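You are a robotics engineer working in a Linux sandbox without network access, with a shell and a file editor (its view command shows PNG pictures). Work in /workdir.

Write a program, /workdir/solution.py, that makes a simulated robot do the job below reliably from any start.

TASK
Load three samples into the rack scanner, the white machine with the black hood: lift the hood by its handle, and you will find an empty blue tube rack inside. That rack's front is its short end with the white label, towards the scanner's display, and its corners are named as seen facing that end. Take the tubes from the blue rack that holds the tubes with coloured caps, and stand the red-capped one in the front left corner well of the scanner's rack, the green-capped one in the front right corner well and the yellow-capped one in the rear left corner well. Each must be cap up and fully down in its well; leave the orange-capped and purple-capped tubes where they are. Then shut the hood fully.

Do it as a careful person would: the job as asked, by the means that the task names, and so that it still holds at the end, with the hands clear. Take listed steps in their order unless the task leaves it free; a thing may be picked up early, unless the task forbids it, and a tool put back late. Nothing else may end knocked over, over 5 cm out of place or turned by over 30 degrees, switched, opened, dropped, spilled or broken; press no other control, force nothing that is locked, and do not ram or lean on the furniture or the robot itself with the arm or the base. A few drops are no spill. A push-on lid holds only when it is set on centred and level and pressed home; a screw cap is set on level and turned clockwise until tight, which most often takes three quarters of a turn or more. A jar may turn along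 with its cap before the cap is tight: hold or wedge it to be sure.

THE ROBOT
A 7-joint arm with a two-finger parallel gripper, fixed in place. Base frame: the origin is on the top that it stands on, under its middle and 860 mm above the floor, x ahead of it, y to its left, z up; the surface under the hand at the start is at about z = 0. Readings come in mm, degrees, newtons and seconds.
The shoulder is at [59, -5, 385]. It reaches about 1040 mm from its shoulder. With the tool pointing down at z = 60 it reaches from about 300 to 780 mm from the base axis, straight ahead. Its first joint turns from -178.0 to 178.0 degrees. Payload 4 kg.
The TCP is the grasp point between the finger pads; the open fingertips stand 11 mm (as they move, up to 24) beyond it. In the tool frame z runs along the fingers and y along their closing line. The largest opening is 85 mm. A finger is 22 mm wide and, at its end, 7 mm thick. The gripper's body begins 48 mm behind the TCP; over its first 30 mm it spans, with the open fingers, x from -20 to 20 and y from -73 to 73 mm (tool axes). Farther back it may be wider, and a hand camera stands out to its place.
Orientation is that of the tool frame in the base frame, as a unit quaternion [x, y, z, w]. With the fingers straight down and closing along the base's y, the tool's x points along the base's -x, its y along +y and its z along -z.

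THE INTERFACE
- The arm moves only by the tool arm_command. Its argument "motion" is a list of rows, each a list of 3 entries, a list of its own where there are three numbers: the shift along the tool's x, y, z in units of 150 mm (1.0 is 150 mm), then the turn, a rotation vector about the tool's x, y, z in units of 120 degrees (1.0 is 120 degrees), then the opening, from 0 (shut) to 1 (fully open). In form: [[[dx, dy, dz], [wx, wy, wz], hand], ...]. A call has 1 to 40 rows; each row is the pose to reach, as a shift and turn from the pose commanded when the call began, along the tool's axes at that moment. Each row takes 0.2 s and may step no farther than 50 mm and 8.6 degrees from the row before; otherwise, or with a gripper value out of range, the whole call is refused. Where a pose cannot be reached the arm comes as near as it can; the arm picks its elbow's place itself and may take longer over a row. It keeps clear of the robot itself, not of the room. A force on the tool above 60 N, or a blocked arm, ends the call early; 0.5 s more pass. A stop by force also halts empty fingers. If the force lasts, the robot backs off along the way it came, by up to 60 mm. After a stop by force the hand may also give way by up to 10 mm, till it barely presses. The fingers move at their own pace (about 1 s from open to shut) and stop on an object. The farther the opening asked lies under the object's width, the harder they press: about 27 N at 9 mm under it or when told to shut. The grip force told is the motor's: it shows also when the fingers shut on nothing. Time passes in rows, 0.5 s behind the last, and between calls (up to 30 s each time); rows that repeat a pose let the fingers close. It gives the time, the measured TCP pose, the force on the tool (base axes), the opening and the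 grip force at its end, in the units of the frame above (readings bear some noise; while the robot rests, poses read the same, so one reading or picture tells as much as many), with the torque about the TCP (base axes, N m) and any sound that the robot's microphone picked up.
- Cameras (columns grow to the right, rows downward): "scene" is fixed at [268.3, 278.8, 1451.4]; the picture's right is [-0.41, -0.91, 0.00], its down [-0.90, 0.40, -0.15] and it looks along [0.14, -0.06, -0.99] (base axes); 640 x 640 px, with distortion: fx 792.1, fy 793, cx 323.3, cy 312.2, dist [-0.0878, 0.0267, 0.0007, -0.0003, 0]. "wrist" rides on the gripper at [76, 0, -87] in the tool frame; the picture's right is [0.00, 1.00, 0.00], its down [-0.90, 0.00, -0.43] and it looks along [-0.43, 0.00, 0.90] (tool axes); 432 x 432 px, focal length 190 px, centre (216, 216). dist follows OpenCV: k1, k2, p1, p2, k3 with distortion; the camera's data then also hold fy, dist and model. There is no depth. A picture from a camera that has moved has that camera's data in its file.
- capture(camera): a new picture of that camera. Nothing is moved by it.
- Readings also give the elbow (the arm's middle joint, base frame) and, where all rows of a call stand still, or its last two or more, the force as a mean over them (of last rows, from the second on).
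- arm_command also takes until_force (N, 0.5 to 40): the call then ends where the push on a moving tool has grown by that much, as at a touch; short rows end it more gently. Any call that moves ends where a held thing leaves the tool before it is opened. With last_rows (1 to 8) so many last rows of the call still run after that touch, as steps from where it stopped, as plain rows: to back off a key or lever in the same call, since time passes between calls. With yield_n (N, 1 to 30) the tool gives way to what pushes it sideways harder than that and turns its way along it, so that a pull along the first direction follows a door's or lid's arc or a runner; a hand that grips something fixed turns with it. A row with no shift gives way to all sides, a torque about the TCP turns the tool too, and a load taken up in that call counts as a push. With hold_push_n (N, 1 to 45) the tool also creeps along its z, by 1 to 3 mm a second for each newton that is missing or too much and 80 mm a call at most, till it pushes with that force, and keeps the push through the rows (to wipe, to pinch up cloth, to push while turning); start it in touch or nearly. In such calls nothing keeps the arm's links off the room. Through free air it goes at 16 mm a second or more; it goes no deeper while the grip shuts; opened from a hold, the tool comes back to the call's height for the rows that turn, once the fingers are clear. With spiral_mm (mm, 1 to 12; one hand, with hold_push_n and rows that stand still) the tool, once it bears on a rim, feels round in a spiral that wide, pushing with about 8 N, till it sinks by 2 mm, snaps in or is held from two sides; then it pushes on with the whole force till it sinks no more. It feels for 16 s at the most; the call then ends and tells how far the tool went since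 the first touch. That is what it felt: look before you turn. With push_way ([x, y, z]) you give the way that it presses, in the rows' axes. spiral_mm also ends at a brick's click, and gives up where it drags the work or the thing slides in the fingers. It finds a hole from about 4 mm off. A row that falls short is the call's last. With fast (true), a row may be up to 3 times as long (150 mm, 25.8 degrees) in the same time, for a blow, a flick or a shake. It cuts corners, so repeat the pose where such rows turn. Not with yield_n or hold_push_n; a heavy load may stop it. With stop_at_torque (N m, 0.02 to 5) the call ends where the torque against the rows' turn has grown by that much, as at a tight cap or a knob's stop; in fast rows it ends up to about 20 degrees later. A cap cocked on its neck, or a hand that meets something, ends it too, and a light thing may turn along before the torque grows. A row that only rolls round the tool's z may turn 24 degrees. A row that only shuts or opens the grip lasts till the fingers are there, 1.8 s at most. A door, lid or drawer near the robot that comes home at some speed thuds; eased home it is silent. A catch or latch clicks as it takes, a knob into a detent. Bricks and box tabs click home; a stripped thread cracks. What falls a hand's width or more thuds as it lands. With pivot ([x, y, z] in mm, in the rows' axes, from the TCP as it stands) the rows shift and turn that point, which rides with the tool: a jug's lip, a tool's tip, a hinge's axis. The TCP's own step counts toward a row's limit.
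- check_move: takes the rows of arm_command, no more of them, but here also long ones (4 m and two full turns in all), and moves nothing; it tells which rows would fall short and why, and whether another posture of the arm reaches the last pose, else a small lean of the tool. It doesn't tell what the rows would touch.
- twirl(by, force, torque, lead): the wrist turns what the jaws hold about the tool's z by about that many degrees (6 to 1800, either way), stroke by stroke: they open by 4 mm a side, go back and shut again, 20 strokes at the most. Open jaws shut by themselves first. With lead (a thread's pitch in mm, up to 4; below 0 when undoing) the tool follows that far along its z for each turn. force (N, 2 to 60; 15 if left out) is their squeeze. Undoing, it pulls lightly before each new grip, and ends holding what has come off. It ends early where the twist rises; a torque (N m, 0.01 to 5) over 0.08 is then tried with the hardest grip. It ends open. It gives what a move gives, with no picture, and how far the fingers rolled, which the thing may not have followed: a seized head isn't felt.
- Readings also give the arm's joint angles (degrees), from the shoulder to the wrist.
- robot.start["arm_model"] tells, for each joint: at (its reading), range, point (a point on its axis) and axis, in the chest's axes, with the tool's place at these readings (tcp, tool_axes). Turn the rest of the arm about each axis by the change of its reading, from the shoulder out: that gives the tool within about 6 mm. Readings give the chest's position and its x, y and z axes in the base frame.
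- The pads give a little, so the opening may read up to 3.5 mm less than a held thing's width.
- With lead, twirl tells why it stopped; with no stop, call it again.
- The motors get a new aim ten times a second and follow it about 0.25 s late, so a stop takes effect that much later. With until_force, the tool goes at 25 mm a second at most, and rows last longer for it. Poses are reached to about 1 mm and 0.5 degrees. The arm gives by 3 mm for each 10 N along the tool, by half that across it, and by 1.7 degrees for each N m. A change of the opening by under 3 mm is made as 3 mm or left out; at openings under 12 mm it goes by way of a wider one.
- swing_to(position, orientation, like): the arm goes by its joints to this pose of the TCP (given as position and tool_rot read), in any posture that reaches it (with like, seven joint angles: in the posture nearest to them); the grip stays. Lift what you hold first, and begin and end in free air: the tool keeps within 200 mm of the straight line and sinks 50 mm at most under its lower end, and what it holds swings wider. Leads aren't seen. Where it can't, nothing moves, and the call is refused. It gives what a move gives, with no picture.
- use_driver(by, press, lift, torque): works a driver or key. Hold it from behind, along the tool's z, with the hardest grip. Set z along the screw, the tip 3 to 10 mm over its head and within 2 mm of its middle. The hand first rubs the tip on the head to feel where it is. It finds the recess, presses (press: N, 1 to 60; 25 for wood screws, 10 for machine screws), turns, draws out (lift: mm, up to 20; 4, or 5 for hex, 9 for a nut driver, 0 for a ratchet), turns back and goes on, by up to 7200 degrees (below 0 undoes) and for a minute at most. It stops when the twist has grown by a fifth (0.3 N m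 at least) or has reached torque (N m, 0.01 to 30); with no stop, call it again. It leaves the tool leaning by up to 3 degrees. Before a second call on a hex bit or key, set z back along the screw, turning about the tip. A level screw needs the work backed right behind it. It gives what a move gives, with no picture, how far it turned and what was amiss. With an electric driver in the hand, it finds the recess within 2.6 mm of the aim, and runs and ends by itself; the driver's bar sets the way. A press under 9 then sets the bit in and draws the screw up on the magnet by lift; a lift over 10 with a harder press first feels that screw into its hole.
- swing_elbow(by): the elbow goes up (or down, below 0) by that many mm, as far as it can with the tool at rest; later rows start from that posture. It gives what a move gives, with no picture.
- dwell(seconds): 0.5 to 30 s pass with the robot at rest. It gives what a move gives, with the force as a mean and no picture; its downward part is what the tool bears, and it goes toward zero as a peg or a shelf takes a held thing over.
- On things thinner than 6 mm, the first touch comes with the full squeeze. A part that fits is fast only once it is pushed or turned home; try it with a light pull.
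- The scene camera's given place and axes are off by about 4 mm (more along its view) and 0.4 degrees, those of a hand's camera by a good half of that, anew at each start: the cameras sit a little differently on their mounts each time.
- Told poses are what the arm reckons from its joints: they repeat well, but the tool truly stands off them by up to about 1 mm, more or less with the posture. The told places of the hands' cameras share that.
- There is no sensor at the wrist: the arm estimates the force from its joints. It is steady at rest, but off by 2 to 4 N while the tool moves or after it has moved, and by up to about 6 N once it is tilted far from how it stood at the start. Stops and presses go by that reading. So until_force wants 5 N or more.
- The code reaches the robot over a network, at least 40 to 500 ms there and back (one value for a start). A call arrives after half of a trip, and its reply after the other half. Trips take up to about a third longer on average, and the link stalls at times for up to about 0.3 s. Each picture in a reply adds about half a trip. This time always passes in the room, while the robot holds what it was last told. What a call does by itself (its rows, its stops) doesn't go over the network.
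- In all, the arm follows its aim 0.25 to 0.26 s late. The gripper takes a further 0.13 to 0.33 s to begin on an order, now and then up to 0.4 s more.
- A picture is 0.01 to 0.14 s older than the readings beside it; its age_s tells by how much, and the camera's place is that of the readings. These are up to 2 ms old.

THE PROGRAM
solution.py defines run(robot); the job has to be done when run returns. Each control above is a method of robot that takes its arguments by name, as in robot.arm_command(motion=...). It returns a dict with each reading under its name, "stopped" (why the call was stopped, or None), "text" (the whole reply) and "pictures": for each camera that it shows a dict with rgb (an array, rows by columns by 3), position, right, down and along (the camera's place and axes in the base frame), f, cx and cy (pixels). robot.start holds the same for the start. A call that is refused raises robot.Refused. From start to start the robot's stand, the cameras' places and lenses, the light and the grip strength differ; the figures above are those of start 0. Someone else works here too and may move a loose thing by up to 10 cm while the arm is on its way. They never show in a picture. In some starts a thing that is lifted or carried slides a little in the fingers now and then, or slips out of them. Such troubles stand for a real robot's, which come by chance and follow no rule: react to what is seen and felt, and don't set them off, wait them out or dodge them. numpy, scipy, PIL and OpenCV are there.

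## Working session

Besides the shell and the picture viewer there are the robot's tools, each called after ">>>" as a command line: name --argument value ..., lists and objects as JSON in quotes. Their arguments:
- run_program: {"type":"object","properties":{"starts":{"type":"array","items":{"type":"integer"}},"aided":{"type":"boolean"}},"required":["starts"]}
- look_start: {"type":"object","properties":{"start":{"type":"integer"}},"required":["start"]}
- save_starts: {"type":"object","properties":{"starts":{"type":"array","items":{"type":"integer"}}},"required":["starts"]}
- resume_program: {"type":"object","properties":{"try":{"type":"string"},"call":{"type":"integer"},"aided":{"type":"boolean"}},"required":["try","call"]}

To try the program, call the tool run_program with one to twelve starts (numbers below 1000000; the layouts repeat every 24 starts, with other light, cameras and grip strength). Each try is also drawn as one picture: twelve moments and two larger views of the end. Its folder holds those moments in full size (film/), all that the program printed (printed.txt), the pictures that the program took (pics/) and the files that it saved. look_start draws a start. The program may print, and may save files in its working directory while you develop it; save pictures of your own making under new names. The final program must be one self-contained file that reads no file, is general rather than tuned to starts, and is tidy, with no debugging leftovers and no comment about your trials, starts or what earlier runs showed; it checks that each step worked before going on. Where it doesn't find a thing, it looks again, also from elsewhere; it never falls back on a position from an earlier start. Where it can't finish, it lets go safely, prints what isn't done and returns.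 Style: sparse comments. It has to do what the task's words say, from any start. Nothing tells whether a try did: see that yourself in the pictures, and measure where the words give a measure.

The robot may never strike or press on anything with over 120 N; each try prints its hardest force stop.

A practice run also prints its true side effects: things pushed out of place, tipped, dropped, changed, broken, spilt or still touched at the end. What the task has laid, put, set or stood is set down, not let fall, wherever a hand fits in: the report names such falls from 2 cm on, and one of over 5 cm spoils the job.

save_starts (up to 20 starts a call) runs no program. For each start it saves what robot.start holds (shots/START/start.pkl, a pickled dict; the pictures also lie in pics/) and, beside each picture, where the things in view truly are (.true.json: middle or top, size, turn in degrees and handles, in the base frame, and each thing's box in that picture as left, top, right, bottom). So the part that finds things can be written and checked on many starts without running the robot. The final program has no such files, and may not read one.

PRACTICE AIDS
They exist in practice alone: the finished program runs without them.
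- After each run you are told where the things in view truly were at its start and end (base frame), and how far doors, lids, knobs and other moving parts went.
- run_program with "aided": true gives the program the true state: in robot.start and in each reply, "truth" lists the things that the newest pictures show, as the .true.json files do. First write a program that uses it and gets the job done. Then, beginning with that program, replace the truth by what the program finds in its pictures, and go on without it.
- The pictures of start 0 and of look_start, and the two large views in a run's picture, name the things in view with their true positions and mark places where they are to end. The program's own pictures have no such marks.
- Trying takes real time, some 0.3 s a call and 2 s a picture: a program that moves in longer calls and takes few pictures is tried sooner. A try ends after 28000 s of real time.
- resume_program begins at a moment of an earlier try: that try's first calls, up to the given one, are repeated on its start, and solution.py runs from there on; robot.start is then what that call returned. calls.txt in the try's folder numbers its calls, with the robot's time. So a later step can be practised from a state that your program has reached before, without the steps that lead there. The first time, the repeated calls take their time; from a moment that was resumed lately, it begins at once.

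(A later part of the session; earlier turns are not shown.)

```bash
cd /workdir/dev; cat p4_job.py
```

```text
# ---------------------------------------------------------------- the job

class Job:
    def __init__(self, robot):
        self.robot, self.arm = robot, Arm(robot)
        self.home = self.arm.position
        self.scenes, self.wall, self.tried = [], [], []
        self.scanner = self.nest = self.source = None
        self.caps = {}  # tops of the tubes that stand in racks
        self.astray = {}  # where tubes that are in neither hand nor rack were last
        self.loaded, self.shut = set(), True

    @property
    def side(self):
        """The sign of the scanner's x on its side away from the robot."""
        return np.sign(axes(self.scanner)[:, 0] @ outward(self.scanner))

    @property
    def way(self):
        """The way the hand leans over the scanner's rack, which keeps its body off the hood."""
        return axes(self.scanner) @ (heading(-25) * [self.side, 1, 1])

    # -- keeping clear

    def boxes(self):
        """Known obstacles as (pose, middle, half size)."""
        if self.scanner is None:
            return []
        hood = ((0, 100, 100), (60, 100, 31)) if self.shut else ((0, -40, 172), (60, 45, 100))
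        racks = [(rack, (0, 0, 0), (43, 64, RACK_TOP)) for rack in (self.nest, self.source) if rack is not None]
        tubes = [(np.r_[top, 0], (0, 0, -20), (4.5, 4.5, 20)) for top in self.caps.values()]
        return [(self.scanner, *hood), (self.scanner, (0, 90, 0), (75, 110, DECK_TOP))] + racks + tubes + self.wall

    def floor_under(self, point):
        return max([0] + [pose[2] + half[2] for pose, middle, half in self.boxes()
                          if middle[2] == 0 and (abs(within(pose, point) - middle) < half)[:2].all()])

    def crowding(self, position, rotation, opening, margin):
        """By how much the hand comes nearer than the margin to a known obstacle."""
        points = hand_shape(opening) @ rotation.T + position
        return sum(max(margin - (abs(within(pose, points) - middle) - half).max(1).min(), 0)
                   for pose, middle, half in self.boxes())

    def clutter_map(self):
        """A function that tells how far points on the bench are covered by things, from 0 to 1."""
        self.scene()
        seeds = self.nest[:3] * FLAT + np.array([r * heading(a) for r in (150, 200, 250) for a in range(0, 360, 5)])
        seeds = seeds[apart(seeds, SHOULDER) < apart(self.nest, SHOULDER)]
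        masks = [(view, bare_bench(view, seeds)) for view in self.scenes[-3:]]
        return lambda points: 1 - np.max([view.sample(mask, points * FLAT) for view, mask in masks], 0)

    def mind_wall(self, rack):
        """Takes all that is behind the last bare bench near the rack for an obstacle."""
        near = within(self.scanner, rack[:3]) + lattice(range(-200, 201, 20), range(-400, -80, 10), [0])
        bare = near[self.clutter_map()(placed(self.scanner, near)) < 0.5]
        back = bare[:, 1].min(initial=near[-1, 1]) - 15
        note("wall", back)  #D
        self.wall = [(self.scanner, (0, back - 500, 500), (2000, 500, 500))]

    def travel(self, position, rotation, step=35):
        """Goes straight, over the top or round by the scanner's front, whichever is shortest and clear."""
        here, now = self.arm.aim
        goal, lowest = (position, rotation), min(here[2], position[2], CRUISE) - 15
        routes = [[goal]] + [[(raised(here, z), now), (raised(position, z), rotation), goal] for z in (220, 340)]
        if self.scanner is not None:
            aside = placed(self.scanner, (-self.side * 170, 190, 220))
            routes.append([(aside, now), (aside, rotation), goal])
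        self.arm.through(min(routes, key=lambda stops: sum(
            1 + max(lowest - p[2], 0) + 5 * self.crowding(p, r, self.arm.opening, 10)
            for p, r in self.arm.way_through(stops))), step)

    def choose(self, options, margin):
        """Of (cost, position, rotation, opening) the best that is clear and in reach from above."""
        def total(option):
            cost, position, rotation, opening = option
            if self.crowding(position, rotation, opening, -4):
                return np.inf
            strain = max(self.arm.joints.strain(p, rotation) for p in (position, raised(position, CRUISE)))
            rolled = abs(roll_of(position, rotation) - roll_of(*self.arm.aim))
            return cost + strain + 0.2 * rolled + 30 * self.crowding(position, rotation, opening, margin)

        best = min(options, key=total)
        note("chose", DEV.local(best[1]), "roll", roll_of(*best[1:3]), "cost", best[0], total(best), "crowd", self.crowding(*best[1:], margin), best[3])  #D
        if total(best) == np.inf:
            raise Failed("the hand has no clear way there")
        return best[1:]

    # -- looking

    def scene(self):
        self.scenes.append(View(self.robot.capture(camera="scene")["pictures"]["scene"]))
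        return self.scenes[-1]

    def survey(self):
        """Views of the bench: those at hand first, then new ones with the arm at other places."""
        yield from list(self.scenes[:1])
        for swing in (None, 0, 20, -20):
            if swing is not None:
                position = SHOULDER + 300 * outward(self.home, swing) - 50 * UP
                self.travel(position, leaning(outward(position, 3 * swing), 10))
            yield self.scene()
            yield self.arm.look()

    def sightings(self, model, avoid=()):
        for view in self.survey():
            pose = locate(view, model, view.sight_line(view.centre, 0.0), 650, avoid=avoid)
            note("sighting", model.__name__, view.on_hand, pose if pose is None else DEV.pose(pose))  #D
            if pose is not None:
                yield pose * [1, 1, 0, 1]

    def view_of(self, spot, distance, rolls=range(-135, 136, 15)):
        rotations = [leaning(outward(spot, roll), LEAN) for roll in rolls]
        places = [(raised(spot - r @ (ahead, 0, distance), 110), r, ahead) for r in rotations for ahead in (60, 120)]
        position, rotation, _ = self.choose([(ahead, p, r, self.arm.opening) for p, r, ahead in places], 20)
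        self.travel(raised(position, CRUISE), rotation)
        self.arm.swing(raised(position, CRUISE), rotation)
        self.arm.go(position)
        return self.arm.look()

    def rolled_views(self, rolls):
        position, rotation = self.arm.aim
        views = []
        for roll in rolls:
            pose = position, rotation @ turn(UP, roll)
            if self.arm.joints.strain(*pose) < 100:
                self.arm.through([pose])
                views.append(self.arm.look())
        return views

    def above_handle(self, scanner):
        aim = placed(scanner, (0, 170, 110))
        rotation = leaning(outward(aim), LEAN)
        return aim - 140 * rotation[:, 2], rotation

    def find_scanner(self):
        for rough in self.sightings(Scanner):
            self.arm.swing(*self.above_handle(rough))
            views = [self.arm.look()] + self.rolled_views((90, -90))
            for view in views:
                pose = locate(view, Scanner, rough[:3], 120)
                if pose is not None and apart(pose, rough) < 40:
                    self.scanner = fit(views, Scanner, pose * [1, 1, 0, 1], 0.1)[0]
                    note("scanner", DEV.pose(self.scanner))  #D
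                    return
        raise Failed("the scanner was not found")

    def view_nest(self):
        self.travel(placed(self.scanner, NEST) + 78 * UP - 60 * self.way, leaning(self.way, LEAN))
        return self.arm.look()

    def sees_nest(self, view):
        """Takes the pose of the scanner's rack from the view, and the scanner's if it has been moved."""
        expected, yaw = placed(self.scanner, NEST), self.scanner[3]
        for half, turns in ((12, [-2, 0, 2]), (130, range(-45, 46, 3))):
            pose = locate(view, Rack, expected, half, yaw + np.array(turns))
            if pose is not None:
                self.nest = fit([view], Rack, np.r_[pose[:2], NEST[2], pose[3]], 0.1)[0]
                note("sees nest", DEV.pose(pose), DEV.pose(self.nest))  #D
                if apart(self.nest, expected) > 6 or abs(self.nest[3] - yaw) > 2:
                    self.scanner = np.r_[placed(self.nest, -NEST), self.nest[3]]
                return True
        return False

    def find_nest(self):
        """Finds the scanner's rack and, from several sides of it, how the hand's camera truly sits."""
        aim = placed(self.scanner, NEST + (0, 30, RACK_TOP))
        rotation = leaning(outward(aim), LEAN)
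        self.travel(aim - 110 * rotation[:, 2], rotation)
        views = [self.arm.look()] + self.rolled_views((-90 * self.side, 90 * self.side))
        self.travel(placed(self.scanner, (-self.side * 100, 170, 190)), leaning(self.way, LEAN))
        views += [self.arm.look(), self.view_nest()]
        if not any(self.sees_nest(view) for view in views[::-1]):
            raise Failed("no rack was found in the scanner")
        self.nest = fit(views, Rack, self.nest, 0.1, np.array([2, 2, 3, 0.2, 0.2, 0.2]))[0]
        note("nest", DEV.pose(self.nest), "mount", self.arm.mount)  #D

    def find_source(self):
        """Takes a close look at the rack with the coloured caps, wherever it stands by now."""
        avoid = [self.nest]
        for guess in itertools.chain([] if self.source is None else [self.source], self.sightings(Rack, avoid)):
            if not self.wall:
                self.mind_wall(guess)
            close = True
            for _ in range(5):
                view = self.view_of(guess[:3] + RACK_TOP * UP, 100 if close else 220)
                pose = locate(view, Rack, guess[:3] * FLAT, 150, avoid=avoid)
                note("source", close, pose if pose is None else DEV.pose(pose))  #D
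                if pose is None and not close:
                    break
                if pose is not None and close and apart(pose, guess) < 35:
                    caps = caps_in(view, pose)
                    note({c: within(pose, t)[:2] for c, t in caps.items()})  #D
                    if caps:
                        self.source = pose
                        self.caps = {**caps, **{c: self.well_top(c) for c in self.loaded}}
                        return caps
                    avoid.append(pose)
                    break
                guess, close = (guess, False) if pose is None else (pose, True)
        raise Failed("the rack with the coloured caps was not found")

    def views_round(self, spot, distance, rolls=range(-135, 136, 15)):
        views = [self.view_of(spot, distance, rolls)]
        position, rotation = self.arm.aim
        for shift in ((0, 55, 0), (-50, 0, 0), (0, -55, 0), (50, 0, 0)):
            pose = position + rotation @ shift * FLAT, rotation
            if len(views) < 4 and not self.crowding(*pose, self.arm.opening, 15) and self.arm.joints.strain(*pose) < 100:
                self.travel(*pose)
                views.append(self.arm.look())
        return views

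    def find_stray(self, colour):
        """Searches where the tube was last, then along its whole way, and looks closely at what it finds."""
        last = self.astray[colour]
        spots = [last, last, (self.nest[:3] + self.source[:3]) / 2, placed(self.scanner, (0, 260, 0)),
                 self.nest[:3], self.source[:3], placed(self.scanner, (-self.side * 150, -40, 0))]
        for spot, rolls in zip(spots, [range(-135, 136, 15), None] + [range(-135, 136, 15)] * 5):
            spot = np.r_[spot[:2], self.floor_under(spot)]
            if rolls is None:
                rolls = [r for r in range(-135, 136, 15) if abs(wrapped(r - roll_of(*self.arm.aim))) > 115]
            try:
                tube = stray_tube(self.views_round(spot, 170, rolls), colour, self.caps.values(), self.floor_under)
                if tube:
                    middle = tube[0] + 15 * tube[1]
                    tube = stray_tube(self.views_round(middle, 90), colour, self.caps.values(), self.floor_under)
            except Failed:
                continue
            note("stray", tube and (DEV.local(tube[0]), tube[1]), DEV.tube(colour))  #D
            if tube:
                return tube
        return None

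    def well_top(self, colour):
        return placed(self.nest, ORDER[colour]) + CAP_TOP * UP

    def check_nest(self):
        view = self.view_nest()
        self.sees_nest(view)
        before, self.loaded = self.loaded, {c for c in ORDER if cap_is_at(view, c, self.well_top(c))}
        for colour in before - self.loaded:
            self.astray[colour] = self.caps.pop(colour)
        self.caps.update({c: self.well_top(c) for c in self.loaded})

    # -- the hood

    def at_handle(self, angle, back=0):
        hinge_axis = axes(self.scanner)[:, 0]
        rotation = turn(hinge_axis, 0.1 * angle - 10) @ leaning(self.side * hinge_axis, 20)
        bar = placed(self.scanner, HINGE + turn((1, 0, 0), angle) @ (HANDLE - HINGE))
        return bar - (14 + back) * rotation[:, 2], rotation

    def move_hood(self, angles):
        """Leads the hood by its handle through the angles; tells whether it came all the way."""
        arm = self.arm
        arm.opening = 20
        self.travel(*self.at_handle(angles[0], 70))
        arm.swing(*arm.aim)
        arm.go(*self.at_handle(angles[0], 28))
        arrived = False
        if not arm.feel(self.at_handle(angles[0])[0], 4, 8) and arm.grip():
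            arc = [self.at_handle(a) for a in angles]
            try:
                arm.follow(arc)
                arrived = np.linalg.norm(arm.position - arc[-1][0]) < 4
            except Failed:
                if arm.holding:
                    arm.follow(arc[int(np.argmin([np.linalg.norm(p - arm.position) for p, _ in arc]))::-1])
        arm.open(20)
        arm.go(arm.aim[0] - 70 * arm.aim[1][:, 2])
        return arrived

    def check_hood(self):
        """Looks from above whether the hood is shut."""
        self.shut = False
        self.travel(*self.above_handle(self.scanner))
        for roll in (0, -45):
            for view in self.rolled_views([roll]):
                pose = locate(view, Scanner, self.scanner[:3], 130)
                note("hood", pose if pose is None else DEV.pose(pose))  #D
                if pose is not None:
                    self.shut = True
                    return

    def open_hood(self):
        for _ in range(4):
            self.find_scanner()
            if self.move_hood(np.r_[0:HOOD_OPEN:3, [HOOD_OPEN - 1] * 2]):
                self.shut = False
            else:
                self.check_hood()
            if not self.shut:
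                return
        raise Failed("the hood did not open")

    def shut_hood(self):
        for _ in range(3):
            self.move_hood(np.r_[HOOD_OPEN:3:-3, 2.5, 1.5, 0.7, 0, 0, 0])
            self.check_hood()
            if self.shut:
                return
        raise Failed("the hood did not shut")

    # -- the tubes

    def come_down(self, position, rotation, opening, above):
        self.arm.opening = opening
        self.travel(raised(position + above * UP, min(self.arm.aim[0][2], CRUISE)), rotation)
        self.arm.go(position + above * UP)

    def lift(self, colour, widest=11):
        """Grips and draws the tube up; gives the hand's pose at the grip."""
        arm = self.arm
        opening = arm.opening
        self.astray[colour] = arm.position
        if not arm.grip(widest):
            arm.open(opening)
            raise Failed("the fingers did not get hold of it")
        gripped = arm.position, arm.rotation
        clear = arm.aim[0] + 28 * UP, arm.aim[1]
        arm.follow(arm.line(arm.aim, clear, 7) + arm.line(clear, (raised(clear[0], CRUISE), clear[1]), 25))
        return gripped

    def take_standing(self, colour, top):
        """Gives the tube's foot in the tool's axes."""
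        self.caps.pop(colour, None)
        rotations = [leaning(outward(top, roll), LEAN) for roll in range(-140, 141, 10)]
        position, rotation, opening = self.choose([(0, top - 8 * UP - 18 * r[:, 2], r, 16) for r in rotations], 4)
        self.come_down(position, rotation, opening, 36)
        if not cap_is_at(self.arm.look(), colour, top):
            raise Failed("its cap was no longer there")
        if self.arm.feel(position, 4, 8):
            raise Failed("the hand met something on its way down")
        position, rotation = self.lift(colour)
        return (top - TUBE * UP - position) @ rotation * [1, 0, 1]

    def touch_down(self, position):
        """Feels for the surface that the fingertips should meet at the position, and stands just off it."""
        self.arm.feel(position + 6 * UP, 4, 7)
        if self.arm.position[2] < position[2] + 8:
            self.arm.feel(position - 6 * UP, 1)
        surface = self.arm.position[2] - position[2]
        note("touch down", surface)  #D
        if surface > 4.5:
            raise Failed("the hand met something on its way down")
        self.arm.rise(1 + TIP - fingertips(self.arm.opening))
        return surface

    def free_spot(self, clutter):
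        spots = np.array([SHOULDER * FLAT + r * outward(self.nest, a) for r in range(360, 461, 25) for a in range(-45, 46, 3)])
        room = lattice(np.arange(-70, 171, 10), np.arange(-75, 76, 10), [0])
        return min(spots, key=lambda s: clutter(placed(np.r_[s, bearing(s - SHOULDER)], room)).sum() + 0.02 * apart(s, self.nest))

    def lay_out(self, colour, cap, way, clutter, spot):
        """Takes a lying tube from above, as there is room, and lays it on the spot with its cap outward."""
        middle, options = cap + 19 * way, []
        for skew, tilt, shift in itertools.product((0, 20, -20, 40, -40, 90), (0, 12, -12, 24), (0, 6, -6)):
            for flip in (0, 180):
                rotation = leaning(heading(bearing(way) + skew + flip), tilt)
                opening = {0: 22, 20: 30, 40: 42, 90: 56}[abs(skew)]
                position = middle - rotation @ (shift - 0.3 * tilt, 0, fingertips(opening))
                points = hand_shape(opening) @ rotation.T + position
                position[2] += middle[2] - 4 - points[:, 2].min()
                low = points[points[:, 2] < 70]
                cost = abs(skew) + 2 * abs(tilt) + 3 * abs(shift) + (2 * clutter(low).sum() if middle[2] < 15 else 0)
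                cost += 150 * sum(np.linalg.norm(r - rotation) < 0.6 and apart(p, position) < 15 for p, r in self.tried)
                options.append((cost, position + 4 * UP, rotation, opening))
        position, rotation, opening = self.choose(options, 3)
        self.tried.append((position, rotation))
        self.come_down(position, rotation, opening, max(25, 105 - position[2]))
        self.touch_down(position - 4 * UP)
        position, rotation = self.lift(colour, TUBE + 4)
        lies = unit(way * FLAT) if self.arm.gap > 15 else rotation[:, 0] * np.sign(rotation[:, 0] @ way)
        rotation = turn(UP, bearing(-outward(spot)) - bearing(lies)) @ self.arm.aim[1]
        roll = roll_of(spot, rotation)
        self.travel(raised(spot, CRUISE), turn(UP, np.clip(roll, -120, 120) - roll) @ rotation, 22)
        self.arm.go(raised(spot, 60), step=20)
        self.put_down(colour)

    def put_down(self, colour):
        self.arm.feel(self.arm.aim[0] * FLAT, 2)
        self.astray[colour] = self.arm.position
        self.arm.open(self.arm.gap + 14)
        self.arm.go(raised(self.arm.aim[0] + 30 * UP, CRUISE))

    def take_lying(self, colour, cap, way):
        """Takes the tube by its cap end, with the hand so slanted that it can be turned upright."""
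        way = unit(way * FLAT)
        rotation = leaning(-way, STEEP_LEAN - 90)
        position = (cap + 7 * way) * FLAT - rotation @ (11, 0, TIP)
        self.arm.go(raised(self.arm.aim[0], CRUISE))
        self.come_down(position, rotation, 24, 70)
        surface = self.touch_down(position)
        position, rotation = self.lift(colour)
        foot = (cap + (TUBE - 2) * way) * FLAT + (surface + 4.5) * UP
        return (foot - position) @ rotation * [1, 0, 1]

    def insert(self, colour, foot, lean):
        """Feels for the well by light touches, each where it most likely is, and lets go only inside it."""
        arm, rotation = self.arm, leaning(self.way, lean)
        self.travel(raised(placed(self.nest, (-self.side * 120, 0, 0)), CRUISE), leaning(self.way, LEAN), 22)
        self.sees_nest(arm.look())
        if lean != LEAN:
            arm.swing(arm.aim[0] + 40 * self.way, rotation)
        self.travel(self.nest[:3] + (RACK_TOP + 13) * UP - rotation @ foot, rotation, 22)
        mouth = placed(self.nest, ORDER[colour]) + RACK_TOP * UP - rotation @ foot
        if lean == LEAN:
            seen = foot_offset(arm.look(), arm.position + arm.rotation @ foot, self.way)
            mouth -= (seen - np.clip(seen / 2, -0.6, 0.6)) * self.way
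        note("insert", colour, "foot", foot, DEV.tube(colour))  #D
        below_fingers = (rotation @ ((-11, 0, TIP) - foot))[2]
        depth, height = min(WELL_DEPTH + 2, below_fingers - 1), 10
        ticks = np.arange(-3.6, 3.7, 0.2)
        offsets = lattice(ticks, ticks, [0]).reshape(len(ticks), -1, 3)
        likely = (1 + (offsets @ self.way / 1.4) ** 2 + (offsets @ rotation[:, 1]) ** 2) ** -2
        for _ in range(30):
            aim = mouth + offsets.reshape(-1, 3)[blurred(likely, 2.5).argmax()]
            arm.go(aim + height * UP, step=22)
            arm.feel(aim - depth * UP, 2)
            sunk = mouth[2] - arm.position[2]
            note("  poke", (aim - mouth) @ np.c_[self.way, rotation[:, 1]], (arm.position - mouth) @ np.c_[self.way, rotation[:, 1]], "sunk", sunk, "of", depth)  #D
            if sunk > 5:
                if sunk < depth - 4:
                    arm.feel(aim - depth * UP, 2, 8)
                self.astray[colour] = arm.position
                arm.open(16)
                arm.rise(40)
                return
            likely *= 1 - 0.9 * np.exp(-(apart(offsets, arm.position - mouth) / 0.7) ** 4)
            height = 2.5 - sunk
            arm.follow([(aim + height * UP, rotation)])
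        raise Failed("it did not go into its well")

    def fetch(self, colour):
        """One step towards having the tube in its well; tells whether there is hope of another."""
        if colour not in self.astray:
            caps = self.find_source()
            if colour not in caps:
                self.astray[colour] = self.source[:3]
                return True
            self.insert(colour, self.take_standing(colour, caps[colour]), LEAN)
        else:
            tube = self.find_stray(colour)
            if tube is None:
                return False
            cap, way = tube
            if way[2] > -0.9:
                clutter = self.clutter_map()
                spot = self.free_spot(clutter)
                if apart(cap, spot) > 60 or way @ outward(cap) > -0.85:
                    self.lay_out(colour, cap, way, clutter, spot)
                    return True
                self.insert(colour, self.take_lying(colour, cap, way), STEEP_LEAN)
            elif np.linalg.norm(cap + UP - self.well_top(colour)) > 4:
                self.insert(colour, self.take_standing(colour, cap + UP), LEAN)
        self.check_nest()
        return True

    def free_hand(self, colour):
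        arm = self.arm
        try:
            arm.go(raised(arm.aim[0] + 20 * UP, CRUISE), step=20)
            if arm.holding:
                spot = self.free_spot(self.clutter_map())
                self.travel(raised(spot, CRUISE), arm.aim[1], 22)
                arm.go(raised(spot, 80), step=20)
                self.put_down(colour)
        except Slipped:
            self.astray[colour] = arm.position

    def load(self, colour):
        for _ in range(12):
            try:
                if colour in self.loaded or not self.fetch(colour):
                    return
            except Failed as trouble:
                print(f"{colour} tube: {trouble}")
                note("TROUBLE", trouble, DEV.local(self.arm.position))  #D
                if isinstance(trouble, Slipped):
                    self.astray[colour] = self.arm.position
                    self.arm.open(20)
                self.free_hand(colour)

    def work(self):
        self.open_hood()
        self.find_nest()
        for colour in ORDER:
            self.load(colour)
        self.shut_hood()


def run(robot):
    job = Job(robot)
    try:
        job.work()
    except (Failed, robot.Refused) as trouble:
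        print(f"Stopped: {trouble}")
    for colour in ORDER:
        if colour not in job.loaded:
            print(f"Not done: the {colour}-capped tube is not in its well.")
    if not job.shut:
        print("Not done: the hood is not shut.")
```

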